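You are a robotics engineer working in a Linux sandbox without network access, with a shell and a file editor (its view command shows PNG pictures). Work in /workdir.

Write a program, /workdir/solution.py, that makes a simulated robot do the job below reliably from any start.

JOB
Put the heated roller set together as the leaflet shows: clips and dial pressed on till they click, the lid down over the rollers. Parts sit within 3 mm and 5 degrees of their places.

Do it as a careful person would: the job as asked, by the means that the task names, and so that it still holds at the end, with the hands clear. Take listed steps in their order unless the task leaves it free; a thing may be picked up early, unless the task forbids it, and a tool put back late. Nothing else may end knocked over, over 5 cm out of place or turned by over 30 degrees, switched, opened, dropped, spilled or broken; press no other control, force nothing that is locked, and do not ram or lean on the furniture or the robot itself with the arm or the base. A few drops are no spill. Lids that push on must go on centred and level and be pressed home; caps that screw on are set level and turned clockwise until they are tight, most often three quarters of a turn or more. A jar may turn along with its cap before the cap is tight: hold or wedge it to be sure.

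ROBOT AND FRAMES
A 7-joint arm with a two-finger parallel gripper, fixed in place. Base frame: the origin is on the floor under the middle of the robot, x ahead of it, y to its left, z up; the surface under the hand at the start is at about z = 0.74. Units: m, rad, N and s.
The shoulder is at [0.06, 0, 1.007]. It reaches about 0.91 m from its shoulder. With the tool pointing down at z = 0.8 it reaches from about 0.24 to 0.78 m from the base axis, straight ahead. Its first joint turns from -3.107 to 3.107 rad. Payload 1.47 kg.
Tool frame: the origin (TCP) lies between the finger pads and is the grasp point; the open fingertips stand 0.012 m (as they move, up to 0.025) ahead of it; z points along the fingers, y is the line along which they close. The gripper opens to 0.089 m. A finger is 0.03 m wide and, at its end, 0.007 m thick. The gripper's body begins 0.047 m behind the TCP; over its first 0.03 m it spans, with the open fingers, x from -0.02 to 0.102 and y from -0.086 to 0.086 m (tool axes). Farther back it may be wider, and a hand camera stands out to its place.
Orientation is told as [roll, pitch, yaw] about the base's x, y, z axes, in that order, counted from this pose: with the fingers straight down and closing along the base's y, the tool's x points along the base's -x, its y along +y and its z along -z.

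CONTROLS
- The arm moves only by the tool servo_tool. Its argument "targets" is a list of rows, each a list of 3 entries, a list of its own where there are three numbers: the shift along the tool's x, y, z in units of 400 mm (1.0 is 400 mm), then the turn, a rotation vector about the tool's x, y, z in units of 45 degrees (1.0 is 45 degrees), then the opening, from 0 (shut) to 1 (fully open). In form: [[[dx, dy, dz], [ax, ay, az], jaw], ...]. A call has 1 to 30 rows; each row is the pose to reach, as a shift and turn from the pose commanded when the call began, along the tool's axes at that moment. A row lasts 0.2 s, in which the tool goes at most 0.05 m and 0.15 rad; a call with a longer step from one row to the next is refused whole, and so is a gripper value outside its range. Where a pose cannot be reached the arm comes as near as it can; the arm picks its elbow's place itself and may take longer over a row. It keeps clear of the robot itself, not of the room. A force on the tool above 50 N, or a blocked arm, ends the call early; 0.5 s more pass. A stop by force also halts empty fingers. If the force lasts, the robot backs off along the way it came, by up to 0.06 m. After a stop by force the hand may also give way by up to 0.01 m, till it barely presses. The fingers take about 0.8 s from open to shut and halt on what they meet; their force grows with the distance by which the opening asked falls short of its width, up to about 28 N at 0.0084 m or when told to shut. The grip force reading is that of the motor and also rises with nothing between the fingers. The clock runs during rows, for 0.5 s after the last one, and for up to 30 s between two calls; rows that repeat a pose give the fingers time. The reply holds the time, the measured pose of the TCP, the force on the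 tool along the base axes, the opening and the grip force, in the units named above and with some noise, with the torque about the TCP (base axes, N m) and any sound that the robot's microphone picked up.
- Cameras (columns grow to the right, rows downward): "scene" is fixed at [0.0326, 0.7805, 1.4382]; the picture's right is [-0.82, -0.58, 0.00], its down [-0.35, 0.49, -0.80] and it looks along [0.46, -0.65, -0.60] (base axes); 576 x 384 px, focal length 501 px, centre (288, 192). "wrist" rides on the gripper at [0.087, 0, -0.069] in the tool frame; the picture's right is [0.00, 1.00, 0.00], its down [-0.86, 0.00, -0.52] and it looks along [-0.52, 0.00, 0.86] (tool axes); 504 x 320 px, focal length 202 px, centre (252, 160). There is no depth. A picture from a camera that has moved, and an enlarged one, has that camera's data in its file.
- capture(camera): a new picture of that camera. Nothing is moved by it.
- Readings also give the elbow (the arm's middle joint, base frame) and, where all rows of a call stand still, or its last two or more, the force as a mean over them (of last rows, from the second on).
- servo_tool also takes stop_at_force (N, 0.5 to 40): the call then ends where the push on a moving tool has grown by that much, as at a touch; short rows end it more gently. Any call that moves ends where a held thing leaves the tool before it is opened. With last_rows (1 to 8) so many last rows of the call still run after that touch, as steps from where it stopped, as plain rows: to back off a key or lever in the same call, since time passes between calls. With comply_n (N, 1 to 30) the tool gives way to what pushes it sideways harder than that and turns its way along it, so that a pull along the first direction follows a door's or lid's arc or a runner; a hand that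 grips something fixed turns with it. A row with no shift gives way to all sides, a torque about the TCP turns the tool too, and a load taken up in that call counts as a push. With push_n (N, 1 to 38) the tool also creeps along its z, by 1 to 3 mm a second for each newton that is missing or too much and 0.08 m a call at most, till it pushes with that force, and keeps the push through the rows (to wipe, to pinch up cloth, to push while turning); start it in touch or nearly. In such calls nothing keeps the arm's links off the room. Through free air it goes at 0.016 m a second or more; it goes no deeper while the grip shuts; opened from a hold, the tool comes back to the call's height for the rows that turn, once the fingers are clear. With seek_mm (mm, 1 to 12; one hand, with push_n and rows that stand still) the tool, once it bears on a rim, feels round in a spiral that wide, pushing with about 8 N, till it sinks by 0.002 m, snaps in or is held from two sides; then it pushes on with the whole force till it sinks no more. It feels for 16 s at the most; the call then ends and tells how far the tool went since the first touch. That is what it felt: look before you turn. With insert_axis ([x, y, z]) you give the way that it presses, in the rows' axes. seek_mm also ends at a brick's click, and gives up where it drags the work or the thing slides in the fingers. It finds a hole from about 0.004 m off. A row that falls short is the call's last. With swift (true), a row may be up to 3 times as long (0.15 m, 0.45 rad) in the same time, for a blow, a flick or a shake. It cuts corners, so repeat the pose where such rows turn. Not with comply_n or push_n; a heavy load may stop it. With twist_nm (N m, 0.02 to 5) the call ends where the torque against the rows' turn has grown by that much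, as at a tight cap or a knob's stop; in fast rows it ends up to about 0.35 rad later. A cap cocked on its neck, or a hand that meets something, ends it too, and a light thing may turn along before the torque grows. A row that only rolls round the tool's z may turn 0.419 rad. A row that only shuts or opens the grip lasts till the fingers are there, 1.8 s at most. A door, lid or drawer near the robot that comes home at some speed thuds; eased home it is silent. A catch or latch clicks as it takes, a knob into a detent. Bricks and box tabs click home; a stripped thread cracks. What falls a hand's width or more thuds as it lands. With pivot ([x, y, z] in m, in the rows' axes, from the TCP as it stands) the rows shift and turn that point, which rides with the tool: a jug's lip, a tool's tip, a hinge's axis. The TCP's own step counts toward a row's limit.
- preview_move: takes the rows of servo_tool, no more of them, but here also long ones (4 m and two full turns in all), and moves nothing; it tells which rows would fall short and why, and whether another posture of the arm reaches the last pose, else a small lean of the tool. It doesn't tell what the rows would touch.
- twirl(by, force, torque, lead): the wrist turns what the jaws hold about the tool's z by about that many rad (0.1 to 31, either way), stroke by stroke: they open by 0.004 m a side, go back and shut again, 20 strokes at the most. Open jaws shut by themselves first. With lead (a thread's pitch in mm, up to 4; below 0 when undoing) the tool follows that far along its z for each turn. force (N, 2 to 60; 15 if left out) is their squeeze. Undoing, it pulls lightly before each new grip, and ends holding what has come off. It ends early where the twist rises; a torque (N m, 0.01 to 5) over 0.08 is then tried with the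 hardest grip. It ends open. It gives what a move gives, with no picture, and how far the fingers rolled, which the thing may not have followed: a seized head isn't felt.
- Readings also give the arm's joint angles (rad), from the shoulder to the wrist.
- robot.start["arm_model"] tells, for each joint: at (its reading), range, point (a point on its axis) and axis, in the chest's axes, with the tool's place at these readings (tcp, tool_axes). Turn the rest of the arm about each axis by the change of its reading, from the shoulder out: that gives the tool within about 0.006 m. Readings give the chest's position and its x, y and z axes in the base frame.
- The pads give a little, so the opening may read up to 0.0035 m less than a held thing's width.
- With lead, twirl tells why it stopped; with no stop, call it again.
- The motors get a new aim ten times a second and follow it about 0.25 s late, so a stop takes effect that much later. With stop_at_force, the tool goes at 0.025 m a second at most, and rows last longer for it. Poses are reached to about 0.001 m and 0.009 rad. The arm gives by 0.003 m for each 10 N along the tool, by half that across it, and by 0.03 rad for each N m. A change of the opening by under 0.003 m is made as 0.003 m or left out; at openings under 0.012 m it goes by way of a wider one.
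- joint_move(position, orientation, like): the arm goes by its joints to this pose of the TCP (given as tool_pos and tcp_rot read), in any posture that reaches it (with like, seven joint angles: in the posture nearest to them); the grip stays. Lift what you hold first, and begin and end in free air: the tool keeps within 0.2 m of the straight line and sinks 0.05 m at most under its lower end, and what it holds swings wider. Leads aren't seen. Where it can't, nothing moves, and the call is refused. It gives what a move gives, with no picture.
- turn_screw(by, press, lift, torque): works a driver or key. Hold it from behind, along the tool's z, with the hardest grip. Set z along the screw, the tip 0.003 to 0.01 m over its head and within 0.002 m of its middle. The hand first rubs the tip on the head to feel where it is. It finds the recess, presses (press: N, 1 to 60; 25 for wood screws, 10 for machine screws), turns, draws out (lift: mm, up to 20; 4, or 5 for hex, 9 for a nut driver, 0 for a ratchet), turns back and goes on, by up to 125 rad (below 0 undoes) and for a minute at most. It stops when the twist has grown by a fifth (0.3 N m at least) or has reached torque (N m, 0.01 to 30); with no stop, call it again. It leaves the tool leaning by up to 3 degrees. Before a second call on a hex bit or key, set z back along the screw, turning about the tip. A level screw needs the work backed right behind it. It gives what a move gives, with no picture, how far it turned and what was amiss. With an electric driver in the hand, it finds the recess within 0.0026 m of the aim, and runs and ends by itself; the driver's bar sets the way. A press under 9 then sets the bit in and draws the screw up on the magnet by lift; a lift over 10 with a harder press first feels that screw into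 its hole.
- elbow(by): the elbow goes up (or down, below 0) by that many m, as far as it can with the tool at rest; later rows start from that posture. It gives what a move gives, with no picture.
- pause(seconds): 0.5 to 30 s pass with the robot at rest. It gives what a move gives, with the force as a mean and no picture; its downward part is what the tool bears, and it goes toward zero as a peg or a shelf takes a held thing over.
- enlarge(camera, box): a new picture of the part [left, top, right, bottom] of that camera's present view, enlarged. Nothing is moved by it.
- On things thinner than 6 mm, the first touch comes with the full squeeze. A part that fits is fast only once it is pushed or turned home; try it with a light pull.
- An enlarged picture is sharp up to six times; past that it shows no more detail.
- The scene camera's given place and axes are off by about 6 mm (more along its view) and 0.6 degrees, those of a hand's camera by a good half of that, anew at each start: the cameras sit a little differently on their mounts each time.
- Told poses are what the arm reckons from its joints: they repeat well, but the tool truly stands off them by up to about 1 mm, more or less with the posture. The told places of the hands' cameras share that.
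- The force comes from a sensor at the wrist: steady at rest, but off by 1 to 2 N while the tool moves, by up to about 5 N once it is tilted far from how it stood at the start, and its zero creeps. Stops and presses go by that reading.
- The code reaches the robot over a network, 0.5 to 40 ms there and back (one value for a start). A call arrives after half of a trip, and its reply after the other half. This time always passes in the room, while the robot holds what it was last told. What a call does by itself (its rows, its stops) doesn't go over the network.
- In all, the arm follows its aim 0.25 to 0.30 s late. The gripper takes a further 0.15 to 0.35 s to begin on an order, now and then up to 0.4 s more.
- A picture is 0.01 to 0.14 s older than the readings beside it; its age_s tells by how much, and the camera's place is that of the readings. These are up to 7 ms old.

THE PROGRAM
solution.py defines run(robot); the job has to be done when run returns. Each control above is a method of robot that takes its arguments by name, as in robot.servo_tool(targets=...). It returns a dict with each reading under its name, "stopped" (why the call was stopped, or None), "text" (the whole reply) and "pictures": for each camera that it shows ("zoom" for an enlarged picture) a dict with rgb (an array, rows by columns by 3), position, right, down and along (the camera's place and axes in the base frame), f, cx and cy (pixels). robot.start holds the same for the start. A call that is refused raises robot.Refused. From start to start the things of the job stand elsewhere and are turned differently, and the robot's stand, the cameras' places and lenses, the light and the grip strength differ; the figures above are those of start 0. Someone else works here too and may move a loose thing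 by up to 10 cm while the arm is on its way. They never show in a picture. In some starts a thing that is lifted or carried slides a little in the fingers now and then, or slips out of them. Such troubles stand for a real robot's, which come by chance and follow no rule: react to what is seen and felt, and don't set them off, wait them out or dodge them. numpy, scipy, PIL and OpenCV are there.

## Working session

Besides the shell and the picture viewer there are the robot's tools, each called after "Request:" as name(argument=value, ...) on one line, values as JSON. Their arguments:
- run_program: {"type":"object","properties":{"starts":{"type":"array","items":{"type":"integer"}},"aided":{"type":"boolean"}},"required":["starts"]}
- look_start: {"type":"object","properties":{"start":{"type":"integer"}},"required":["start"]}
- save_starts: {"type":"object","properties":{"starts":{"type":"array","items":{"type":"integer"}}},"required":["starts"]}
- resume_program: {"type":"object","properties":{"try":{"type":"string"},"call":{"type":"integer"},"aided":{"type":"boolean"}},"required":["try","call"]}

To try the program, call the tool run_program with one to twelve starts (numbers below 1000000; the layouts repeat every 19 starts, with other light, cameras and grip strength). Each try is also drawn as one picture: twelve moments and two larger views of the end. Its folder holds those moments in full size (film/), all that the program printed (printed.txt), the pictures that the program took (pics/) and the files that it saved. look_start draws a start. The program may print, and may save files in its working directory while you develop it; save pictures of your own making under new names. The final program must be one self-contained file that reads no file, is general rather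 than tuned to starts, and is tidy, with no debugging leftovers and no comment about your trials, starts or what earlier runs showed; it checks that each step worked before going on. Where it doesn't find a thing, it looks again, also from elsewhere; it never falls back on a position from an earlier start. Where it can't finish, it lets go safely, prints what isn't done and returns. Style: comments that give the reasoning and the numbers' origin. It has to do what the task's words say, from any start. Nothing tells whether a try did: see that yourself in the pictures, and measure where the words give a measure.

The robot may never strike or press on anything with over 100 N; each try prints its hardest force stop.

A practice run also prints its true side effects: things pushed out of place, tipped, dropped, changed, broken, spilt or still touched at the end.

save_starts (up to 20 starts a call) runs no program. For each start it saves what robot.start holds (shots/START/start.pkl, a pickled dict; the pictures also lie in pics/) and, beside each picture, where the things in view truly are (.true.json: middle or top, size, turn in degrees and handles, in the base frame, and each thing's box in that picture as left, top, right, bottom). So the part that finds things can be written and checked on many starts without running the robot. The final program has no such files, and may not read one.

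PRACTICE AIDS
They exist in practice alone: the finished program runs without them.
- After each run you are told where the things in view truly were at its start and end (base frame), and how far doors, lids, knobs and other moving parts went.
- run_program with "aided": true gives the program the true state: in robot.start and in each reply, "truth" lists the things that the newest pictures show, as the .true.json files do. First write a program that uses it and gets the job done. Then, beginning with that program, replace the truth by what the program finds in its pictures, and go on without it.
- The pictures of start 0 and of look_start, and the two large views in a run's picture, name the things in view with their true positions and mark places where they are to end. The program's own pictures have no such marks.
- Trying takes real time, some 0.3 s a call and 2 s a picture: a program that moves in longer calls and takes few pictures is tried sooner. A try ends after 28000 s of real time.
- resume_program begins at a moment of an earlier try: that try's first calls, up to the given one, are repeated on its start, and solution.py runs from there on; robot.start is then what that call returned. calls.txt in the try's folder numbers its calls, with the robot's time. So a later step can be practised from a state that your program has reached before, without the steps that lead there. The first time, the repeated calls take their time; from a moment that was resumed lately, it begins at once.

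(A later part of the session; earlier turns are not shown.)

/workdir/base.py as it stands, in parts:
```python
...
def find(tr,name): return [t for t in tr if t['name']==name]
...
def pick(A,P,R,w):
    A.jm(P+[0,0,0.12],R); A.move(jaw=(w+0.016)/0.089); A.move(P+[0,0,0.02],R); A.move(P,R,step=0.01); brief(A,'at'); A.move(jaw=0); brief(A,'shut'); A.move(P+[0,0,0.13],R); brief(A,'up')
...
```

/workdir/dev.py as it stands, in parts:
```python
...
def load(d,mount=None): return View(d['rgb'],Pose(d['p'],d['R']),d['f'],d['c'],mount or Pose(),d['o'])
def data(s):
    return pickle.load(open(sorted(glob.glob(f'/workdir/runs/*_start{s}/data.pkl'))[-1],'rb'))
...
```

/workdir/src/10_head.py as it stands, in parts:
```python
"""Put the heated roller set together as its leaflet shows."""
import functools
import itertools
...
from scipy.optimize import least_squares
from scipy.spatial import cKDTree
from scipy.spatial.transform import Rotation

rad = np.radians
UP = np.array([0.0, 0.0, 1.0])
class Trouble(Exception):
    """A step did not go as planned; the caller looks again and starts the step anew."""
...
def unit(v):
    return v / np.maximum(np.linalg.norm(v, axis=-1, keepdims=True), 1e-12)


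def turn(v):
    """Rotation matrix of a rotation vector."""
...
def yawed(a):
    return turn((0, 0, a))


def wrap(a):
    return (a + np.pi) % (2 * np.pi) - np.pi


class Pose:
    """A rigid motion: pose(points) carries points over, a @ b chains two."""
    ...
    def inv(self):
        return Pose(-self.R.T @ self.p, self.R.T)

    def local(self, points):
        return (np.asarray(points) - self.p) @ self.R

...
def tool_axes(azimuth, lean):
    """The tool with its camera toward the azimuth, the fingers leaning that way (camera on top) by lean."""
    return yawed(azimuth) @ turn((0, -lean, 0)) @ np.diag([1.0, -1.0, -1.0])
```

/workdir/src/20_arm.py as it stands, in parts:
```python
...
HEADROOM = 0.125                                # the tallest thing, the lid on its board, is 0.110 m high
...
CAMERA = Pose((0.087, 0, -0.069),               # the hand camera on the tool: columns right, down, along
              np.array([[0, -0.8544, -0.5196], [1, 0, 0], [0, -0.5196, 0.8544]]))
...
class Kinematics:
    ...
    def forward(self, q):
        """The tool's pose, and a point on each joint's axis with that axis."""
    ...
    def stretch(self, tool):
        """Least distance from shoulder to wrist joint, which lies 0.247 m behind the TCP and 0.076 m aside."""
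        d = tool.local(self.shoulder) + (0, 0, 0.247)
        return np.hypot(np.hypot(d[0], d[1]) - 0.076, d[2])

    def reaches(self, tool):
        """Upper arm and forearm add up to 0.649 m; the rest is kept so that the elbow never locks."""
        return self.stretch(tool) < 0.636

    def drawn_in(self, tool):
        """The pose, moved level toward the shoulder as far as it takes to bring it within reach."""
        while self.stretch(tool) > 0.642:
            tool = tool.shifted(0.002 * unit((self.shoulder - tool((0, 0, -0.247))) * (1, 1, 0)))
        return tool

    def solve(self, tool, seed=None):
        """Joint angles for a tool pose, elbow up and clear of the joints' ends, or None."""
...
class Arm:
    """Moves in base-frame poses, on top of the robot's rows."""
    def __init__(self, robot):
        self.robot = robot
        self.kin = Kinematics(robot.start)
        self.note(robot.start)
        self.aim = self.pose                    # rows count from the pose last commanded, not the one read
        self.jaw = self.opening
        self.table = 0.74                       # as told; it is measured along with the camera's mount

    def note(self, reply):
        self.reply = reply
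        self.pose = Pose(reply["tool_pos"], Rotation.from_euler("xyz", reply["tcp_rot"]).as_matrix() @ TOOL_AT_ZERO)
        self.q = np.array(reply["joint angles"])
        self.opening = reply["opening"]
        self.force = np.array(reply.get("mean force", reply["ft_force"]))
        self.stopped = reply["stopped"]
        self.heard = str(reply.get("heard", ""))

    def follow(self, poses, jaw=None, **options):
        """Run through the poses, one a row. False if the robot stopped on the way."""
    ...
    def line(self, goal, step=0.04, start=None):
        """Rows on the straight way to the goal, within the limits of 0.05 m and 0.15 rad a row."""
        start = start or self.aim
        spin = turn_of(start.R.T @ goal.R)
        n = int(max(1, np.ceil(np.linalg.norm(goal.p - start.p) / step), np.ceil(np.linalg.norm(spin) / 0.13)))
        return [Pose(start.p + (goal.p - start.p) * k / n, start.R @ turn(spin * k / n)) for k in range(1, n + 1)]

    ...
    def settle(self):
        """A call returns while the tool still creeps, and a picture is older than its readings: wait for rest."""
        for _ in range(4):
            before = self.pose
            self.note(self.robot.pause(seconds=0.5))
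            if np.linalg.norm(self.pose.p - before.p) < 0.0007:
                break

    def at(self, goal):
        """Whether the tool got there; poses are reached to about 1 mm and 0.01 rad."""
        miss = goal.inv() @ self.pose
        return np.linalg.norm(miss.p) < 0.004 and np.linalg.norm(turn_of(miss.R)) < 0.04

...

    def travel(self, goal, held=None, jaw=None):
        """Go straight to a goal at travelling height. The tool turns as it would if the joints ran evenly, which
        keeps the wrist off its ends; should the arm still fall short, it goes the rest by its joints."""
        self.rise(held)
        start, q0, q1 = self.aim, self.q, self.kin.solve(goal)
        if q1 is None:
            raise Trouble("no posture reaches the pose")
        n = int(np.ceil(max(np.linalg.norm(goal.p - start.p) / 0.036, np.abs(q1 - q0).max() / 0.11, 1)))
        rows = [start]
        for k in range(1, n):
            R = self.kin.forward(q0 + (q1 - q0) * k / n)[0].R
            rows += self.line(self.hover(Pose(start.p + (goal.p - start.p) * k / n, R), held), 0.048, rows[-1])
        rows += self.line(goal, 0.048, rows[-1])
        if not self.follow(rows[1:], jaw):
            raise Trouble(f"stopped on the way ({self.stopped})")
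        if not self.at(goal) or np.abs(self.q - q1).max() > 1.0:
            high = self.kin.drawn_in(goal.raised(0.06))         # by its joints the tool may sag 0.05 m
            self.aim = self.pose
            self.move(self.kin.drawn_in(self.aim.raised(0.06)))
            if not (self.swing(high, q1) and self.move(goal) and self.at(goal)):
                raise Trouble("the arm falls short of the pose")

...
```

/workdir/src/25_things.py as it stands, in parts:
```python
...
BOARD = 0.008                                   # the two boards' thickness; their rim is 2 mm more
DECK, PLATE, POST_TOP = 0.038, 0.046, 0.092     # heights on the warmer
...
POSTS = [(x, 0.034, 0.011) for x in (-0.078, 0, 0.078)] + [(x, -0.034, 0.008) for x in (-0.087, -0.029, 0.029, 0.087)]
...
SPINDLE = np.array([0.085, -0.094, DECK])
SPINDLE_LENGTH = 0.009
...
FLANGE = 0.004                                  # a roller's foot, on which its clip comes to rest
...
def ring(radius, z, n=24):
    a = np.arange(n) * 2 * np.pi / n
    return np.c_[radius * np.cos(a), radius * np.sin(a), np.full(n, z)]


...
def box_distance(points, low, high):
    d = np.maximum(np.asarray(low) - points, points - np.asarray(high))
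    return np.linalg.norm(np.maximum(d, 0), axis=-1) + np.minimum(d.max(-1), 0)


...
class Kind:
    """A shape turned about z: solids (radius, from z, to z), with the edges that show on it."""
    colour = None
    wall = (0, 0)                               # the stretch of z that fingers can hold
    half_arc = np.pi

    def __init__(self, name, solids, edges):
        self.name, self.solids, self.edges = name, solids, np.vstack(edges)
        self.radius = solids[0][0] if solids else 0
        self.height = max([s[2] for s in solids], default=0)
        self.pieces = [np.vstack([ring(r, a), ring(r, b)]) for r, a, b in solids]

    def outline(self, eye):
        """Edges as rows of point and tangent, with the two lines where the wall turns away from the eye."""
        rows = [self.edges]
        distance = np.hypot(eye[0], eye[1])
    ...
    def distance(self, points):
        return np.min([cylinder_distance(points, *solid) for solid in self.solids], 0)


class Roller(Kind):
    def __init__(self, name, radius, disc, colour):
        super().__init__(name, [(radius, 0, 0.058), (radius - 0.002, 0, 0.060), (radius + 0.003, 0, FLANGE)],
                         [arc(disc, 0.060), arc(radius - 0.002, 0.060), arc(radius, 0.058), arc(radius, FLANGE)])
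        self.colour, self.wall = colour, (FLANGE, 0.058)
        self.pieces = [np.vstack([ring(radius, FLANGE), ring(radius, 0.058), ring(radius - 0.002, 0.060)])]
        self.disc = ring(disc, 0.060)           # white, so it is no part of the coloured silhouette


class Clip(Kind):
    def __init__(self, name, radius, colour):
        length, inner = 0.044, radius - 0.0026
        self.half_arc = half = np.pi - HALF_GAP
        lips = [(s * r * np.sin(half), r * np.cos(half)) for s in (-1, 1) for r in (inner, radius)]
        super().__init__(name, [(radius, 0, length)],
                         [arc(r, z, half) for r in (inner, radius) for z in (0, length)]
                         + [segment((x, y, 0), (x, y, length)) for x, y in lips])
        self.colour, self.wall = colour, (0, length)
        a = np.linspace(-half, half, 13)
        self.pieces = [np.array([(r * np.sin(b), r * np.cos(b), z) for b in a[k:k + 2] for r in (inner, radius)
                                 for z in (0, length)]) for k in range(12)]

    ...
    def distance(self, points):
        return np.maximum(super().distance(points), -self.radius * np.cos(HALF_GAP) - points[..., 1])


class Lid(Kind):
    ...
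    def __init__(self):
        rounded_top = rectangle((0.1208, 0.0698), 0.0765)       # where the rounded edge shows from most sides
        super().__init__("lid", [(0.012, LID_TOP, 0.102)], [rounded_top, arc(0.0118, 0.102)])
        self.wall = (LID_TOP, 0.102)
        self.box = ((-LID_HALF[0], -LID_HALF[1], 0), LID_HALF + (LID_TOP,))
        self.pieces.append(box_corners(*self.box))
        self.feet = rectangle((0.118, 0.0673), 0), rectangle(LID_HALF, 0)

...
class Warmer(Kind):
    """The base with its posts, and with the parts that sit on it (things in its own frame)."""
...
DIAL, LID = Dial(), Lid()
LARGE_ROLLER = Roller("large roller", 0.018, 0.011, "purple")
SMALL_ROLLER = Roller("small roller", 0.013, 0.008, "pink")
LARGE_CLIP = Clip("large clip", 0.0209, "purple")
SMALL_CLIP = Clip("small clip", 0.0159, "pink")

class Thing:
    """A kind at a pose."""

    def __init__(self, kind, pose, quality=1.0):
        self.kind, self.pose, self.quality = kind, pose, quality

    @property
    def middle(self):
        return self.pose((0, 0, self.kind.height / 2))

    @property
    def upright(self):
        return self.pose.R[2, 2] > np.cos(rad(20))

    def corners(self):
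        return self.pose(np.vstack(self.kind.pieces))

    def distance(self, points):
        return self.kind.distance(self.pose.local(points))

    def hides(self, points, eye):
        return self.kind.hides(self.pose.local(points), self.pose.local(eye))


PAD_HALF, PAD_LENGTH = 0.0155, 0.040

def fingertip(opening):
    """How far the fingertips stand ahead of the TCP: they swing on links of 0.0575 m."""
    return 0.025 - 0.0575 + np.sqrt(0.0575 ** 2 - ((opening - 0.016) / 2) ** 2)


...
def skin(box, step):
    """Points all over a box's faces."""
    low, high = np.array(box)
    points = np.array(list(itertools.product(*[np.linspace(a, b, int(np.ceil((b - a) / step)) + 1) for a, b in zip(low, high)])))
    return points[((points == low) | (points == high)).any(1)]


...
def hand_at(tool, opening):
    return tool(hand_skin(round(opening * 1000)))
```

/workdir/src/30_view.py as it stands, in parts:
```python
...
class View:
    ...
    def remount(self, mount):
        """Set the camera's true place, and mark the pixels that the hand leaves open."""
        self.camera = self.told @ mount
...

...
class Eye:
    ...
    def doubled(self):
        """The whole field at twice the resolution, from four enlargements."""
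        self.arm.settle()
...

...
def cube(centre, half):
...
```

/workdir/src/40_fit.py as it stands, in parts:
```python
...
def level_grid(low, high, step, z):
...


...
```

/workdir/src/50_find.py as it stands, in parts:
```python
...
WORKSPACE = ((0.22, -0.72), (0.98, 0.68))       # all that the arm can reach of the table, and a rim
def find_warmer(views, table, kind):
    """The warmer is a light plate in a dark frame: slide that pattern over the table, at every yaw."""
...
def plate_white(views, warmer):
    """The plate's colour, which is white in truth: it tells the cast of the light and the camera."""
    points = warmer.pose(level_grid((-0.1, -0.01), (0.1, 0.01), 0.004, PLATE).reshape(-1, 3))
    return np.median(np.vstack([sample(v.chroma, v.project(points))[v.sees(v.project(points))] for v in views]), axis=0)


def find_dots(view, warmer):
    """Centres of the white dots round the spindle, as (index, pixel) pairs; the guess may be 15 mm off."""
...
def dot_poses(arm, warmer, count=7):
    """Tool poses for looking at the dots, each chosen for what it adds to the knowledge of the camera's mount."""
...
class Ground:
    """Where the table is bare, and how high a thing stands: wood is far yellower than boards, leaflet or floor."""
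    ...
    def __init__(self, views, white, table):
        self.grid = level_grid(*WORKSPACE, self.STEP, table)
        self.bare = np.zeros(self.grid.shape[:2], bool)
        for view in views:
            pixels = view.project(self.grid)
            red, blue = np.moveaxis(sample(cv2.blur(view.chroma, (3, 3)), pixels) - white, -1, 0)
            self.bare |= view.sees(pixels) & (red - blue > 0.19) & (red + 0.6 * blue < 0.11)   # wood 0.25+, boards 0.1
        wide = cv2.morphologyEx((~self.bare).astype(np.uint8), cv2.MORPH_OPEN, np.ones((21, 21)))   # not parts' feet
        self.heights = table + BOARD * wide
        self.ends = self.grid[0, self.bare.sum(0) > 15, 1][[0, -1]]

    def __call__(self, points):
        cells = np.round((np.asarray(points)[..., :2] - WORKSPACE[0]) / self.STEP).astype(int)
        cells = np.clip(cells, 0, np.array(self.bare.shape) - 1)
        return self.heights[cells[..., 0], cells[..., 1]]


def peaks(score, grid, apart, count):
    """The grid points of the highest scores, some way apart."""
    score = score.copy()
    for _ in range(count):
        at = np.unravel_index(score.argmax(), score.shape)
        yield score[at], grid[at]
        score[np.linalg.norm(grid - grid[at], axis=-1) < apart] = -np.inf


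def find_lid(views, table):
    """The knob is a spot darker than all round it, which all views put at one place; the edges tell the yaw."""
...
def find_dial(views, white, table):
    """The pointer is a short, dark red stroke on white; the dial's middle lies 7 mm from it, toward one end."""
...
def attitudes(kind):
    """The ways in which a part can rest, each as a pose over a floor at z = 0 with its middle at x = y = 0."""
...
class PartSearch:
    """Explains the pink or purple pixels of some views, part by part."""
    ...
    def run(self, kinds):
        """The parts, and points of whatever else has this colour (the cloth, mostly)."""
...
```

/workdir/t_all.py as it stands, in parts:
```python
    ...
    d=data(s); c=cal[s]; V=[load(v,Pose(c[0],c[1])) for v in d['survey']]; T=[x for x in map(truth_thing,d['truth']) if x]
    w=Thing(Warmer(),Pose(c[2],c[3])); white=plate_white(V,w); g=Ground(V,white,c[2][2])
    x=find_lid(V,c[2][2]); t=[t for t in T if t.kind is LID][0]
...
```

```bash
cd /workdir; python3 - <<'E'
s=open('src/20_arm.py').read()
s=s.replace('''            if np.linalg.norm(self.pose.p - before.p) < 0.0007:
                break
''','''            if np.linalg.norm(self.pose.p - before.p) < 0.0007:
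                break
        self.aim = self.pose                    # in free air; this takes out what stops and sag have left
''')
s=s.replace('''    def travel(self''','''    def lower(self, goal, jaw=None):
        """Over the goal first, then straight down to it through free air, and to rest there."""
        over = Pose((*goal.p[:2], max(self.aim.p[2], goal.p[2])), goal.R)
        rows = self.line(self.kin.drawn_in(over), 0.025) + [self.kin.drawn_in(over)]
        if not self.follow(rows + [self.kin.drawn_in(row) for row in self.line(goal, 0.02, over)], jaw):
            raise Trouble(f"stopped on the way down ({self.stopped})")
        self.settle()
        if not self.at(goal):
            raise Trouble("the arm falls short of the pose")

    def feel(self, goal, force, **options):
        """Over the goal, then down to it slowly till something pushes back. True if nothing did."""
        over = Pose((*goal.p[:2], self.aim.p[2]), goal.R)
        return self.follow(self.line(over) + self.line(goal, 0.004, over), stop_at_force=force, **options)

    def travel(self''')
s=s.replace('''        self.heard = str(reply.get("heard", ""))
''','''        self.clicked |= any(word in str(reply.get("heard", "")) for word in ("snap", "click"))
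''').replace('''        self.note(robot.start)
''','''        self.clicked = False                    # stays set once a click is heard, till the caller clears it
        self.note(robot.start)
''').replace("        self.reply = reply\n","")
open('src/20_arm.py','w').write(s)

s=open('src/25_things.py').read()
s=s.replace('''class Thing:''','''class Seat:
    """Where a part belongs, in the warmer's frame. It meets its post, spindle or roller at the height mouth."""

    def __init__(self, kind, at, mouth, clicks=False):
        self.kind, self.pose, self.mouth, self.clicks = kind, Pose(at), mouth, clicks


STEPS = [[Seat(DIAL, SPINDLE + 0.001 * UP, DECK + SPINDLE_LENGTH, True)],       # in the leaflet's order
         [Seat(LARGE_ROLLER if y > 0 else SMALL_ROLLER, (x, y, PLATE), POST_TOP) for x, y, _ in POSTS],
         [Seat(LARGE_CLIP if y > 0 else SMALL_CLIP, (x, y, PLATE + FLANGE), PLATE + 0.060, True) for x, y, _ in POSTS],
         [Seat(LID, (0, 0, DECK), PLATE + 0.060)]]


class Thing:''')
s=s.replace('''    half_arc = np.pi

''','''    half_arc = np.pi
    twins = [Pose()]                            # the ways to turn it that leave it looking the same

''',1)
s=s.replace('''        self.disc = ring(disc, 0.060) ''','''        self.twins = [Pose(R=yawed(a)) for a in rad(np.arange(0, 360, 15))]
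        self.disc = ring(disc, 0.060) ''')
s=s.replace('''        a = np.linspace(-half, half, 13)
''','''        self.twins = [Pose(), Pose((0, 0, length), turn((0, np.pi, 0)))]
        a = np.linspace(-half, half, 13)
''')
s=s.replace('''        self.feet = ''','''        self.twins = [Pose(), Pose(R=yawed(np.pi))]
        self.feet = ''')
open('src/25_things.py','w').write(s)
E
cat > src/60_scene.py <<'E'


# ---------------------------------------------------------------- what stands where

# Places of the camera (x, y) 0.4 m over the table, and the tool's lean: with the fingers all but shut, the first
# set shows most of the table twice. The second is for things that the first does not find.
SURVEYS = ([(0.46, 0.32, 30), (0.68, 0.32, 25), (0.68, 0, 25), (0.68, -0.32, 25), (0.46, -0.32, 30), (0.46, 0, 30)],
           [(0.40, -0.16, 15), (0.58, -0.44, 30), (0.74, -0.16, 32), (0.74, 0.16, 32), (0.58, 0.44, 30), (0.40, 0.16, 15)])
COLOURS = {"pink": (SMALL_CLIP, SMALL_ROLLER), "purple": (LARGE_CLIP, LARGE_ROLLER)}


class Scene:
    """The table as last seen, kept up to date as parts are moved."""

    def __init__(self, arm, eye):
        self.arm, self.eye = arm, eye
        self.filled = []                        # seats that have their parts
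        self.loose = []
        self.warmer = self.white = self.ground = self.clutter = None
        self.calibrated = False
        self.far = 0                            # the greatest x at which a thing has been seen

    def assembly(self):
        return Warmer([Thing(seat.kind, seat.pose) for seat in self.filled if seat.kind is not LID])

    def seated(self):
        return [Thing(seat.kind, self.warmer @ seat.pose) for seat in self.filled]

    def missing(self):
        """One entry for each free seat that no loose part is known for."""
        kinds = [seat.kind for step in STEPS for seat in step if seat not in self.filled]
        for part in self.loose:
            if part.kind in kinds:
                kinds.remove(part.kind)
        return kinds

    def survey(self):
        """Look over the whole table; if something is missing, from further places too."""
        views = []
        for places in SURVEYS:
            for x, y, lean in places:
                R = tool_axes(0, rad(lean))
                tool = Pose(np.array([x, y, self.arm.table + 0.4]) - R @ CAMERA.p, R)
                self.arm.travel(self.arm.kin.drawn_in(tool), jaw=0.014)
                views.append(self.eye.doubled())
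            warmer = find_warmer(views, self.arm.table, self.assembly())
            if warmer is None:
                continue
            if not self.calibrated:
                warmer = self.calibrate(warmer)
                for view in views:
                    view.remount(self.eye.mount)
            self.warmer = warmer.pose
            self.take_stock(views)
            if not self.missing():
                break
        if warmer is None:
            raise Trouble("the warmer is not to be seen")

    def calibrate(self, warmer):
        """The camera sits a little off its told place: measure that on the dots, and the table's height with it."""
        sightings = []
        for tool in dot_poses(self.arm, warmer):
            self.arm.travel(tool)
            view = self.eye.close(cube(warmer.pose(SPINDLE), (0.03, 0.03, 0)))
            sightings.append((view, find_dots(view, warmer)))
        good = [sighting for sighting in sightings if sighting[1]]
        if len(good) < 5 or not sightings[-1][1]:
            raise Trouble("the warmer's dots are not where they were")
        mount, pose, miss = calibrate(good, warmer)
        if miss > 0.0015:                       # more than the arm's error explains
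            raise Trouble("the warmer did not keep still")
        self.eye.mount, self.arm.table, self.calibrated = mount, pose.p[2], True
        return Thing(warmer.kind, pose)

    def take_stock(self, views):
        self.white = plate_white(views, self.warmer)
        self.ground = Ground(views, self.white, self.arm.table)
        self.loose, clutter = [], [np.zeros((1, 3))]
        wanted = self.missing()
        if LID in wanted:
            self.loose.append(find_lid(views, self.arm.table))
        if DIAL in wanted:
            self.loose.append(find_dial(views, self.white, self.arm.table))
        self.loose = [thing for thing in self.loose if thing]
        for colour, kinds in COLOURS.items():
            parts, rest = PartSearch(views, self.white, colour, self.loose + self.seated(), self.ground).run(kinds)
            self.loose += parts
            clutter.append(rest)
        self.clutter = cKDTree(np.vstack(clutter))
        things = self.loose + [Thing(BARE_WARMER, self.warmer)]
        self.far = max([self.far] + [thing.corners()[:, 0].max() for thing in things])

    def clearance(self, points, spare):
        """How near the points come to what must not be touched, and to the loose parts. The part that is being
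        handled, and a roller under it, stand at the point spare and do not count."""
        x, y, z = points.T
        # The leaflet stands 0.03 m or more behind all else and leans back by 30 degrees; walls may stand at the
        # table's ends. A floor can be neared more closely than things, as its height is known best.
        fixed = min((self.far + 0.025 + 0.5 * (z - self.arm.table) - x).min(), y.min() - self.ground.ends[0],
                    self.ground.ends[1] - y.max(), (z - self.ground(points)).min() + 0.003)
        points = points[z < self.arm.table + HEADROOM + 0.06]
        if not len(points):
            return fixed, np.inf

        def nearest(things):
            gaps = [np.inf]
            for thing in things:
                if thing.kind is BARE_WARMER or np.linalg.norm((thing.middle - spare)[:2]) > 0.008:
                    reach = 0.1 if thing.kind.colour or thing.kind is DIAL else 0.3
                    near = points[np.abs(points - thing.middle).max(1) < reach]
                    gaps.append(thing.distance(near).min(initial=np.inf))
            return min(gaps)

        cloth = self.clutter.query(points, distance_upper_bound=0.1)[0].min() - 0.006       # its points are 8 mm apart
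        return min(fixed, cloth, nearest([Thing(BARE_WARMER, self.warmer)] + self.seated())), nearest(self.loose)

    def free_spots(self):
        """Roomy places on the bare table, near the robot, where a part can be stood to take it anew."""
        grid = self.ground.grid
        room = cv2.distanceTransform(np.pad(self.ground.bare, 1).astype(np.uint8), cv2.DIST_L2, 5)[1:-1, 1:-1] * Ground.STEP
        for thing in self.loose + [Thing(BARE_WARMER, self.warmer)]:
            room = np.minimum(room, thing.distance(grid + 0.015 * UP))
        handy = np.minimum(room, 0.09) - 0.3 * np.abs(grid[..., 0] - 0.44) - 0.1 * np.abs(grid[..., 1] + 0.1)
        return [spot for score, spot in peaks(np.where(room > 0.045, handy, -np.inf), grid, 0.12, 2) if np.isfinite(score)]
E
cat > src/70_plan.py <<'E'


# ---------------------------------------------------------------- choosing grasps

Grasp = collections.namedtuple("Grasp", "tool width cost")          # tool: its pose in the part's frame
Goal = collections.namedtuple("Goal", "pose seat cost")             # without a seat: a stop on the table
Move = collections.namedtuple("Move", "cost part grasp opening goal release")


def pinch(frame, lean, width, depth, cost=0.0, most=0.007):
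    """A grasp that closes along the frame's y, leans toward its x and has the pads' lowest edge depth under its
    origin. Leaning pads reach down with a corner, so that corner is brought nearer to the origin, by up to most."""
    R = tool_axes(0, lean)
    x = np.clip(-PAD_HALF * lean / rad(45), -most, most)
    point = (0, 0, (PAD_HALF - abs(x)) * np.sin(abs(lean)) - depth)
    return Grasp(frame @ Pose(point - R @ (x, 0, fingertip(width)), R), width, cost)


def grasps(part, floor):
    """Flat pads hold a round wall at any lean about the line along which they close."""
    kind = part.kind
    if part.upright:
        depth = min(0.024, kind.height - kind.wall[0] - 0.0035)     # the pads end 3.5 mm over what is below
        turns = [(a, 0) for a in range(0, 360, 15)]
        if isinstance(kind, Clip):              # the wall goes on for 39 degrees past its widest line
            turns = [(side + a, (a / 35) ** 4) for side in (0, 180) for a in (0, -15, 15, -28, 28, -38, 38)]
        for (a, cost), lean in itertools.product(turns, (0, 10, 20, 30, 40, -15, -30)):
            yield pinch(Pose((0, 0, kind.height), yawed(rad(a + 90))), rad(lean), 2 * kind.radius, depth, cost)
        return
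    axis = part.pose.R[:, 2]
    side = unit(np.cross(UP, axis))
    depth = min(0.012, part.middle[2] - floor - 0.0025)
    for way in (1, -1):
        along = part.pose.inv() @ Pose(part.middle, np.c_[way * axis, way * side, np.cross(axis, side)])
        for lean, shift in itertools.product((0, 15, 25, 30, 35, 45, 50, 55, 60), (0, -0.007, 0.007)):
            for sign in (1, -1)[:1 + bool(lean)]:
                yield pinch(along @ Pose((shift, 0, 0)), rad(sign * lean), 2 * kind.radius, depth, 30 * abs(shift), 0.02)
        if isinstance(kind, Clip):              # by its two ends
            for lean in (0, 15, 30, 40, -15, -30):
                yield pinch(along @ Pose(R=yawed(rad(90))), rad(lean), kind.height, depth, 0.3)


class Planner:
    """Finds the next move: straight to a seat, or by way of the table where no one grasp serves both ends."""

    def __init__(self, scene, failed):
        self.scene, self.kin, self.failed = scene, scene.arm.kin, failed
        self.margin = self.brush = None

    def strain(self, tool):
        """How awkward a tool pose is: by its lean, the wrist's twist and the arm's stretch."""
        if tool.R[2, 2] > -np.cos(rad(66)) or not self.kin.reaches(tool):
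            return np.inf
        wrist = tool((0, 0, -0.247)) - self.kin.shoulder
        twist = wrap(tool.yaw - np.arctan2(wrist[1], wrist[0]))
        tried = sum(np.linalg.norm(bad.p - tool.p) < 0.03 and np.trace(bad.R.T @ tool.R) > 2.85 for bad in self.failed)
        return (0.5 * (np.arccos(min(1, -tool.R[2, 2])) / rad(45)) ** 2 + 0.5 * (twist / rad(120)) ** 4
                + 0.5 * (max(0, self.kin.stretch(tool) - 0.58) / 0.05) ** 2 + 2 * tried)

    def opening(self, tool, width, spare):
        """The widest useful opening at which the hand has room in this pose, or None."""
        for opening in (width + 0.014, width + 0.007):
            fixed, loose = self.scene.clearance(hand_at(tool, opening), spare)
            if fixed > self.margin and loose > self.margin - self.brush:
                q = self.kin.solve(tool)
                if q is None:
                    return None
                elbow, wrist = self.kin.forward(q)[1][[3, 5]]
                forearm = wrist + np.outer((0, 0.08, 0.16), unit(elbow - wrist))
                return opening if min(self.scene.clearance(forearm, spare)) > 0.065 else None
        return None

    def place(self, kind, grasp, goals):
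        """The best goal for a part held so, as (cost, goal, opening to let go), or None."""
        options = [(goal.cost + self.strain(goal.pose @ twin @ grasp.tool), goal._replace(pose=goal.pose @ twin))
                   for goal in goals for twin in kind.twins]
        for cost, goal in sorted((o for o in options if o[0] < np.inf), key=lambda o: o[0])[:30]:
            release = self.opening(goal.pose @ grasp.tool, grasp.width, Thing(kind, goal.pose).middle)
            if release:
                return cost, goal, release
        return None

    def move(self, part, goals):
        """The best move of this part to one of the goals, or None."""
        floor = part.corners()[:, 2].min()
        picks = [(grasp.cost + self.strain(part.pose @ grasp.tool), grasp) for grasp in grasps(part, floor)]
        moves = []
        for cost, grasp in sorted((p for p in picks if p[0] < np.inf), key=lambda p: p[0]):
            if len(moves) == 6 or moves and cost > min(move.cost for move in moves):
                break
            opening = self.opening(part.pose @ grasp.tool, grasp.width, part.middle)
            place = opening and self.place(part.kind, grasp, goals)
            if place:
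                tight = 0.3 * (opening < grasp.width + 0.01)
                moves.append(Move(cost + tight + place[0], part, grasp, opening, *place[1:]))
        return min(moves, key=lambda move: move.cost, default=None)

    def stops(self, kind, onward, upright):
        """Poses on the table, upright or lying, from which the part can go on to one of the onward goals."""
        if kind is LID or (kind is DIAL and not upright):
            return []
        resting = next(pose for pose in attitudes(kind) if Thing(kind, pose).upright == upright)
        yaws = [0] if isinstance(kind, Roller) and upright else range(0, 360 if upright else 180, 30)
        poses = [Pose(spot, yawed(rad(a))) @ resting for spot in self.scene.free_spots() for a in yaws]
        moves = [self.move(Thing(kind, pose), onward) for pose in poses]
        return [Goal(move.part.pose, None, move.cost) for move in moves if move]

    def next_move(self, seats):
        """Few moves are better than many and room is better than none; loose parts are brushed aside at last."""
        parts = [part for part in self.scene.loose if any(seat.kind is part.kind for seat in seats)]

        @functools.lru_cache(None)
        def goals(kind, stops, room):
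            if stops == 0:
                return [Goal(self.scene.warmer @ seat.pose, seat, 0) for seat in seats if seat.kind is kind]
            return self.stops(kind, goals(kind, stops - 1, room), upright=stops == 1)

        roomy, close, touching = (0.004, 0), (0.0015, 0), (0.001, 0.006)
        for stops, room in ((0, roomy), (0, close), (1, roomy), (1, close), (2, roomy), (2, close),
                            (0, touching), (1, touching), (2, touching)):
            self.margin, self.brush = room
            moves = [self.move(part, goals(part.kind, stops, room)) for part in parts]
            if any(moves):
                return min(filter(None, moves), key=lambda move: move.cost)
        return None
E
python3 - <<'E'
s=open('/workdir/src/10_head.py').read().replace('import functools','import collections\nimport functools'); open('/workdir/src/10_head.py','w').write(s)
s=open('/workdir/src/25_things.py').read().replace('''PAD_HALF, PAD_LENGTH''','''BARE_WARMER = Warmer()


# ---------------------------------------------------------------- the hand

PAD_HALF, PAD_LENGTH''',1); open('/workdir/src/25_things.py','w').write(s)
s=open('/workdir/src/50_find.py').read().replace("points = warmer.pose(level_grid((-0.1, -0.01), (0.1, 0.01), 0.004, PLATE).reshape(-1, 3))","points = warmer(level_grid((-0.1, -0.01), (0.1, 0.01), 0.004, PLATE).reshape(-1, 3))"); open('/workdir/src/50_find.py','w').write(s)
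E
sed -i 's/plate_white(V,w)/plate_white(V,w.pose)/' t_all.py
cat > t_pl.py <<'E'
exec(open('t_find.py').read())
cal=pickle.load(open('cal.pkl','rb'))
class R: start=pickle.load(open('/workdir/shots/0/start.pkl','rb'))
def ang(T): return 'L%2.0f tw%4.0f s%.2f'%(np.degrees(np.arccos(min(1,-T.R[2,2]))),np.degrees(wrap(T.yaw-np.arctan2(T.p[1],T.p[0]-.06))),arm.kin.stretch(T))
for s in list(map(int,sys.argv[2:])) or range(29,39):
    d=data(s); c=cal[s]; V=[load(v,Pose(c[0],c[1])) for v in d['survey']]
    arm=Arm(R); arm.table=c[2][2]; sc=Scene(arm,None); sc.warmer=Pose(c[2],c[3]); sc.take_stock(V); out=[]; T0=time.time()
    for step in STEPS:
        while seats:=[x for x in step if x not in sc.filled]:
            t0=time.time(); P=Planner(sc,[]); m=P.next_move(seats)
            if not m: print('  NO MOVE',[(p.kind.name,p.middle) for p in sc.loose]); break
            out.append(f"{m.part.kind.name[0]}{m.part.kind.name.split()[-1][0]}{'' if m.goal.seat else '>' if m.goal.pose.R[2,2]**2>.5 else '>>'}{m.cost:.1f}{'' if P.margin==.004 else '!' if P.brush==0 else '!!'}")
            if sys.argv[1]=='v': print(m.part.kind.name,m.part.middle[:2],'%.1f'%m.cost,ang(m.part.pose@m.grasp.tool),'->',m.goal.pose.p[:2],ang(m.goal.pose@m.grasp.tool),P.margin,'%.1fs'%(time.time()-t0))
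            sc.loose.remove(m.part)
            if m.goal.seat: sc.filled.append(m.goal.seat)
            else: sc.loose.append(Thing(m.part.kind,m.goal.pose))
    print(s,' '.join(out),'%.0fs'%(time.time()-T0))
E
python3 t_pl.py v 33
```

```text
Still running in the background as job /tmp/bash_jobs.1000/8f5f19fdca81 (pid 2603).
```

```bash
kill -- -$(cat /tmp/bash_jobs.1000/8f5f19fdca81/pid); cd /workdir; timeout 40 python3 -u t_pl.py v 33 2>&1 | head -40
```

```text
dial [ 0.7457 -0.4689] 1.3 L40 tw   5 s0.61 -> [ 0.5974 -0.1296] L40 tw -93 s0.51 0.0015 0.2s
small roller [0.426 0.282] 0.0 L 0 tw  -4 s0.39 -> [ 0.6574 -0.0156] L 0 tw   1 s0.53 0.004 0.4s
small roller [0.5293 0.0692] 0.0 L 0 tw   0 s0.40 -> [ 0.6574 -0.1316] L 0 tw  -3 s0.54 0.004 0.3s
small roller [0.6327 0.1709] 0.0 L 1 tw   4 s0.52 -> [0.6574 0.0424] L 0 tw  -4 s0.53 0.004 0.3s
small roller [0.6326 0.3361] 0.0 L 8 tw  -7 s0.55 -> [ 0.6574 -0.0736] L10 tw   7 s0.49 0.004 0.3s
large roller [0.6344 0.2427] 0.1 L 0 tw   5 s0.55 -> [0.7254 0.0333] L 0 tw  -3 s0.60 0.004 0.2s
large roller [0.5634 0.3384] 0.1 L 1 tw  -3 s0.54 -> [ 0.7254 -0.0447] L 0 tw   4 s0.60 0.004 0.1s
large roller [0.5549 0.1679] 0.1 L 1 tw  -6 s0.45 -> [ 0.7254 -0.1227] L 0 tw  -5 s0.61 0.004 0.1s
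```

```bash
cd /workdir; python3 - <<'E'
s=open('src/25_things.py').read()
s=s.replace('''    def corners(self):''','''    def righted(self):
        """The same thing; a clip that stands on its other end is told as standing on its foot."""
        if isinstance(self.kind, Clip) and self.pose.R[2, 2] < -0.5:
            return Thing(self.kind, self.pose @ self.kind.twins[1], self.quality)
        return self

    def corners(self):''')
open('src/25_things.py','w').write(s)
E
sed -i 's/sc.loose.append(Thing(m.part.kind,m.goal.pose))/sc.loose.append(Thing(m.part.kind,m.goal.pose).righted())/' t_pl.py; timeout 100 python3 -u t_pl.py v 33 2>&1 | tail -n +9 | head -40
```

```text
large clip [ 0.602  -0.3351] 1.1 L51 tw -10 s0.41 -> [0.436 0.02 ] L40 tw  27 s0.48 0.004 28.3s
large clip [0.436 0.02 ] 0.0 L 0 tw  27 s0.30 -> [0.7254 0.0333] L 0 tw  -3 s0.60 0.004 3.9s
small clip [ 0.6584 -0.294 ] 1.1 L52 tw  49 s0.49 -> [ 0.44 -0.1 ] L40 tw -43 s0.47 0.004 27.3s
small clip [ 0.44 -0.1 ] 0.0 L 0 tw -45 s0.32 -> [ 0.6574 -0.0156] L 0 tw   1 s0.53 0.004 2.9s
large clip [ 0.7134 -0.2944] 1.1 L51 tw  46 s0.53 -> [ 0.44 -0.1 ] L40 tw -44 s0.47 0.004 22.6s
large clip [ 0.44 -0.1 ] 0.1 L 0 tw -45 s0.32 -> [ 0.7254 -0.0447] L 0 tw   4 s0.60 0.004 2.5s
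```

```bash
cd /workdir; cat > t_x.py <<'E'
import cProfile,pstats
exec(open('t_pl.py').read().split('for s in')[0])
s=33; d=data(s); c=cal[s]; V=[load(v,Pose(c[0],c[1])) for v in d['survey']]
arm=Arm(R); arm.table=c[2][2]; sc=Scene(arm,None); sc.warmer=Pose(c[2],c[3]); sc.take_stock(V)
sc.filled=STEPS[0]+STEPS[1]; sc.loose=[p for p in sc.loose if isinstance(p.kind,(Clip,Lid))]
pr=cProfile.Profile(); pr.enable(); Planner(sc,[]).next_move(STEPS[2]); pr.disable()
pstats.Stats(pr).sort_stats('cumtime').print_stats(16)
E
timeout 200 python3 t_x.py | tail -20 | cut -c1-130
```

```text
   ncalls  tottime  percall  cumtime  percall filename:lineno(function)
        1    0.002    0.002   33.664   33.664 <string>:1387(next_move)
       69    0.018    0.000   33.572    0.487 <string>:1362(move)
     3750    0.028    0.000   32.699    0.009 <string>:1339(opening)
     7387   11.224    0.002   25.751    0.003 <string>:1248(clearance)
     1067    0.035    0.000   18.349    0.017 <string>:1352(place)
    12280    1.433    0.000   13.769    0.001 <string>:1260(nearest)
        6    0.000    0.000    7.130    1.188 <string>:1391(goals)
        2    0.003    0.002    7.130    3.565 <string>:1377(stops)
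     1423    0.469    0.000    6.638    0.005 <string>:131(solve)
145148/102154    0.083    0.000    6.424    0.000 <string>:533(distance)
   551369    6.260    0.000    6.260    0.000 {method 'reduce' of 'numpy.ufunc' objects}
   148913    0.055    0.000    5.585    0.000 {method 'max' of 'numpy.ndarray' objects}
   139006    0.217    0.000    4.436    0.000 <string>:391(distance)
     6142    0.027    0.000    3.742    0.001 <string>:485(distance)
   273464    3.621    0.000    3.621    0.000 <string>:335(cylinder_distance)
```

```bash
cd /workdir; python3 - <<'E'
s=open('src/60_scene.py').read()
a=s.index('    def take_stock'); b=s.index('    def free_spots')
s=s[:a]+'''    def take_stock(self, views):
        self.white = plate_white(views, self.warmer)
        self.ground = Ground(views, self.white, self.arm.table)
        self.loose = []
        wanted = self.missing()
        found = [find_lid(views, self.arm.table) if LID in wanted else None,
                 find_dial(views, self.white, self.arm.table) if DIAL in wanted else None]
        self.loose = [thing for thing in found if thing]
        for colour, kinds in COLOURS.items():
            parts, rest = PartSearch(views, self.white, colour, self.loose + self.seated(), self.ground).run(kinds)
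            self.loose += parts
            self.ground.heap(rest)
        things = self.loose + [Thing(BARE_WARMER, self.warmer)]
        self.far = max([self.far] + [thing.corners()[:, 0].max() for thing in things])

    def clearance(self, points, spare):
        """How near the points come to what must not be touched, and to the loose parts. The part that is being
        handled, and a roller under it, stand at the point spare and do not count."""
        x, y, z = points.T
        # The leaflet stands 0.03 m or more behind all else and leans back by 30 degrees; walls may stand at the
        # table's ends. A floor can be neared more closely than things, as its height is known best.
        fixed = min((self.far + 0.025 + 0.5 * (z - self.arm.table) - x).min(), y.min() - self.ground.ends[0],
                    self.ground.ends[1] - y.max(), (z - self.ground.top(points)).min() + 0.003)
        low = points[z < self.arm.table + HEADROOM]

        def nearest(things):
            gaps = [0.01]
            for thing in things:
                middle = thing.middle
                if np.hypot(*(middle - spare)[:2]) > 0.008:
                    near = low[np.hypot(low[:, 0] - middle[0], low[:, 1] - middle[1]) < thing.kind.extent + 0.01]
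                    gaps += [thing.distance(near).min()] if len(near) else []
            return min(gaps)

        on_warmer = self.warmer.local(low)
        on_warmer = on_warmer[np.hypot(on_warmer[:, 0], on_warmer[:, 1]) < 0.19]
        return min(fixed, BARE_WARMER.distance(on_warmer).min(initial=1), nearest(self.seated())), nearest(self.loose)

'''+s[b:]
s=s.replace("self.warmer = self.white = self.ground = self.clutter = None","self.warmer = self.white = self.ground = None")
open('src/60_scene.py','w').write(s)

s=open('src/10_head.py').read().replace('from scipy.spatial import cKDTree\n',''); open('src/10_head.py','w').write(s)

s=open('src/50_find.py').read()
a=s.index('    def __call__(self, points):\n        cells'); b=s.index('def peaks')
s=s[:a].replace("        self.heights = table + BOARD * wide\n","        self.floors = table + BOARD * wide\n        self.tops = self.floors.copy()\n")+'''    def cells(self, points):
        cells = np.round((points[..., :2] - WORKSPACE[0]) / self.STEP).astype(int)
        return tuple(np.clip(cells[..., k], 0, self.bare.shape[k] - 1) for k in (0, 1))

    def floor(self, points):
        return self.floors[self.cells(points)]

    def top(self, points):
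        return self.tops[self.cells(points)]

    def heap(self, points):
        """Something that is no part fills these points, which lie 8 mm apart: the hand is to keep over it."""
        heights = np.zeros_like(self.tops)
        np.maximum.at(heights, self.cells(points), points[:, 2] + 0.008)
        self.tops = np.maximum(self.tops, cv2.dilate(heights, np.ones((5, 5))))


'''+s[b:]
open('src/50_find.py','w').write(s)
s=open('src/60_scene.py').read().replace("self.loose + self.seated(), self.ground).run","self.loose + self.seated(), self.ground.floor).run"); open('src/60_scene.py','w').write(s)

s=open('src/25_things.py').read()
s=s.replace("        self.pieces = [np.vstack([ring(r, a), ring(r, b)]) for r, a, b in solids]\n","        self.extent = np.hypot(self.radius + 0.003, self.height / 2)       # no point lies farther from the middle\n        self.pieces = [np.vstack([ring(r, a), ring(r, b)]) for r, a, b in solids]\n")
s=s.replace("        self.feet = ","        self.extent = 0.15\n        self.feet = ")
s=s.replace("return np.linalg.norm(np.maximum(d, 0), axis=-1) + np.minimum(d.max(-1), 0)","x, y, z = np.moveaxis(d, -1, 0)\n    return np.linalg.norm(np.maximum(d, 0), axis=-1) + np.minimum(np.maximum(np.maximum(x, y), z), 0)")
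open('src/25_things.py','w').write(s)

s=open('src/70_plan.py').read()
a=s.index('    def opening'); b=s.index('    def stops')
s=s[:a]+'''    def opening(self, tool, width, spare):
        """The widest useful opening at which the hand has room in this pose, or None."""
        for opening in (width + 0.014, width + 0.007):
            fixed, loose = self.scene.clearance(hand_at(tool, opening), spare)
            if fixed > self.margin and loose > self.margin - self.brush:
                q = self.kin.solve(tool)
                if q is None:
                    return None
                elbow, wrist = self.kin.forward(q)[1][[3, 5]]
                forearm = wrist + np.outer((0, 0.05, 0.10, 0.15), unit(elbow - wrist))[:, None] + 0.06 * BALL
                return opening if min(self.scene.clearance(forearm.reshape(-1, 3), spare)) > 0.005 else None
        return None

    def places(self, kind, grasp, goals):
        """The goals that a part held so might be brought to, as (cost, goal), the cheapest first."""
        options = [(goal.cost + self.strain(goal.pose @ twin @ grasp.tool), goal._replace(pose=goal.pose @ twin))
                   for goal in goals for twin in kind.twins]
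        return sorted((option for option in options if option[0] < np.inf), key=lambda option: option[0])

    def move(self, part, goals):
        """The cheapest move of this part to one of the goals, or None."""
        floor = part.corners()[:, 2].min()
        picks = [(grasp.cost + self.strain(part.pose @ grasp.tool), grasp) for grasp in grasps(part, floor)]
        best = Move(np.inf, *[None] * 5)
        for cost, grasp in sorted(picks, key=lambda pick: pick[0]):
            if cost >= best.cost:
                break
            places = [place for place in self.places(part.kind, grasp, goals) if cost + place[0] < best.cost - 0.05]
            opening = places and self.opening(part.pose @ grasp.tool, grasp.width, part.middle)
            for more, goal in places[:10] if opening else ():
                release = self.opening(goal.pose @ grasp.tool, grasp.width, Thing(part.kind, goal.pose).middle)
                if release:
                    tight = 0.3 * (opening < grasp.width + 0.01)
                    best = min(best, Move(cost + more + tight, part, grasp, opening, goal, release), key=lambda m: m.cost)
                    break
        return best if best.part else None

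'''+s[b:]
s=s.replace('''

def pinch''','''BALL = unit(skin(((-1, -1, -1), (1, 1, 1)), 0.5))                   # directions all round


def pinch''',1)
open('src/70_plan.py','w').write(s)
E
timeout 200 python3 t_x.py | tail -19 | cut -c1-110 | head -12;  timeout 400 python3 -u t_pl.py n 29 30 31 32 33 &  timeout 400 python3 -u t_pl.py n 34 35 36 37 38; wait
```

```text
   ncalls  tottime  percall  cumtime  percall filename:lineno(function)
        1    0.001    0.001    5.802    5.802 <string>:1397(next_move)
       69    0.017    0.000    5.713    0.083 <string>:1369(move)
     1148    0.010    0.000    4.509    0.004 <string>:1350(opening)
        6    0.000    0.000    3.268    0.545 <string>:1401(goals)
        2    0.002    0.001    3.268    1.634 <string>:1387(stops)
      390    0.191    0.000    2.734    0.007 <string>:130(solve)
     2205    0.091    0.000    1.685    0.001 <string>:1259(clearance)
     9662    0.447    0.000    1.189    0.000 <string>:105(forward)
    86838    0.589    0.000    0.799    0.000 <string>:25(turn)
     9363    0.177    0.000    0.728    0.000 <string>:35(turn_of)
     4410    0.520    0.000    0.715    0.000 <string>:1269(nearest)
34 dd0.0 sr0.0 sr0.0 sr0.0 lr0.0 lr0.0 lr0.0 sr0.1 lc0.8 lc1.1 sc1.5 sc2.0 sc>1.2 sc0.1 lc>>1.6 lc1.5 sc>>1.7 sc2.8 ll0.2 45s
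29 dd0.9 sr0.0 sr0.0 sr0.0 lr0.0 lr0.0 sr0.1 lr0.1 sc0.0 lc0.0 sc>1.3 sc0.0 lc>2.1 lc0.1 sc>>1.1 sc>1.1 sc0.0 lc>>1.7 lc>1.1 lc0.0 sc>>1.9 sc>1.1 sc0.0 ll0.3 47s
30 dd0.2 sr0.0 lr0.0 sr0.0 sr0.0 lr0.0 lr0.1 sr0.1 sc0.0 sc>1.0 sc0.0 lc>1.0 lc0.0 sc>1.1 sc0.0 lc>1.8 lc0.3 sc>2.8 sc0.1 lc>1.0 lc0.0 ll0.3 14s
35 dd0.6 sr0.0 sr0.0 sr0.0 lr0.0 lr0.1 lr0.1 sr0.3 sc>1.0 sc0.0 lc>1.1 lc0.0 lc>1.1 lc0.0 sc>1.2 sc0.0 sc>1.4 sc0.0 sc>>1.1 sc>1.0 sc0.0 lc>>2.3 lc>1.1 lc0.1 ll0.2 38s
31 dd0.2 lr0.0 sr0.0 sr0.0 sr0.0 lr0.1 lr0.1 sr0.1 sc0.1 lc1.0 lc1.2 lc2.9 sc3.3 sc3.4 sc>>2.3 sc4.8! ll0.4 16s
  NO MOVE [('lid', array([0.6991, 0.1456, 0.7997])), ('small clip', array([ 0.6347, -0.5575,  0.7573]))]
36 dd1.4! sr0.0 lr0.0 sr0.0 sr0.0 lr0.0 lr0.0 sr0.0 sc0.1 lc1.1 lc1.6 lc2.5 sc3.3 sc>4.0 sc0.0 ll0.0 27s
32 dd0.2 sr0.0 sr0.0 sr0.0 lr0.0 sr0.0 lr0.0 lr0.0 sc0.0 lc>1.0 lc0.0 sc>1.0 sc0.0 lc>1.0 lc0.0 lc>1.3 lc0.1 sc>>1.7 sc>1.1 sc0.0 sc>>1.9 sc>1.1 sc0.0 ll0.4 25s
37 dd0.1 sr0.0 sr0.0 sr0.0 lr0.1 lr0.1 sr0.1 lr0.1 sc>1.0 sc0.0 sc>1.0 sc0.0 lc>1.1 lc0.0 lc>1.1 lc0.1 sc>1.1 sc0.0 lc>1.2 lc0.1 sc>>1.8 sc>1.1 sc0.0 ll0.5 21s
33 dd1.6! sr0.0 sr0.0 sr0.0 sr0.0 lr0.1 lr0.1 lr0.0 lc>1.1 lc0.0 sc>1.1 sc0.0 lc>1.1 lc0.1 sc>1.2 sc0.0 sc>1.2 sc0.0 lc>1.2 lc0.1 sc>>2.2 sc>1.0 sc0.0 ll0.2 30s
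38 dd0.1 lr0.0 lr0.0 sr0.0 sr0.0 lr0.0 sr0.1 sr0.2 sc1.6 sc3.6 lc>1.0 lc0.0 lc>1.0 lc0.0 lc>1.5 lc0.0 sc>2.1 sc0.1 sc>1.0 sc0.0 ll0.3 12s
```

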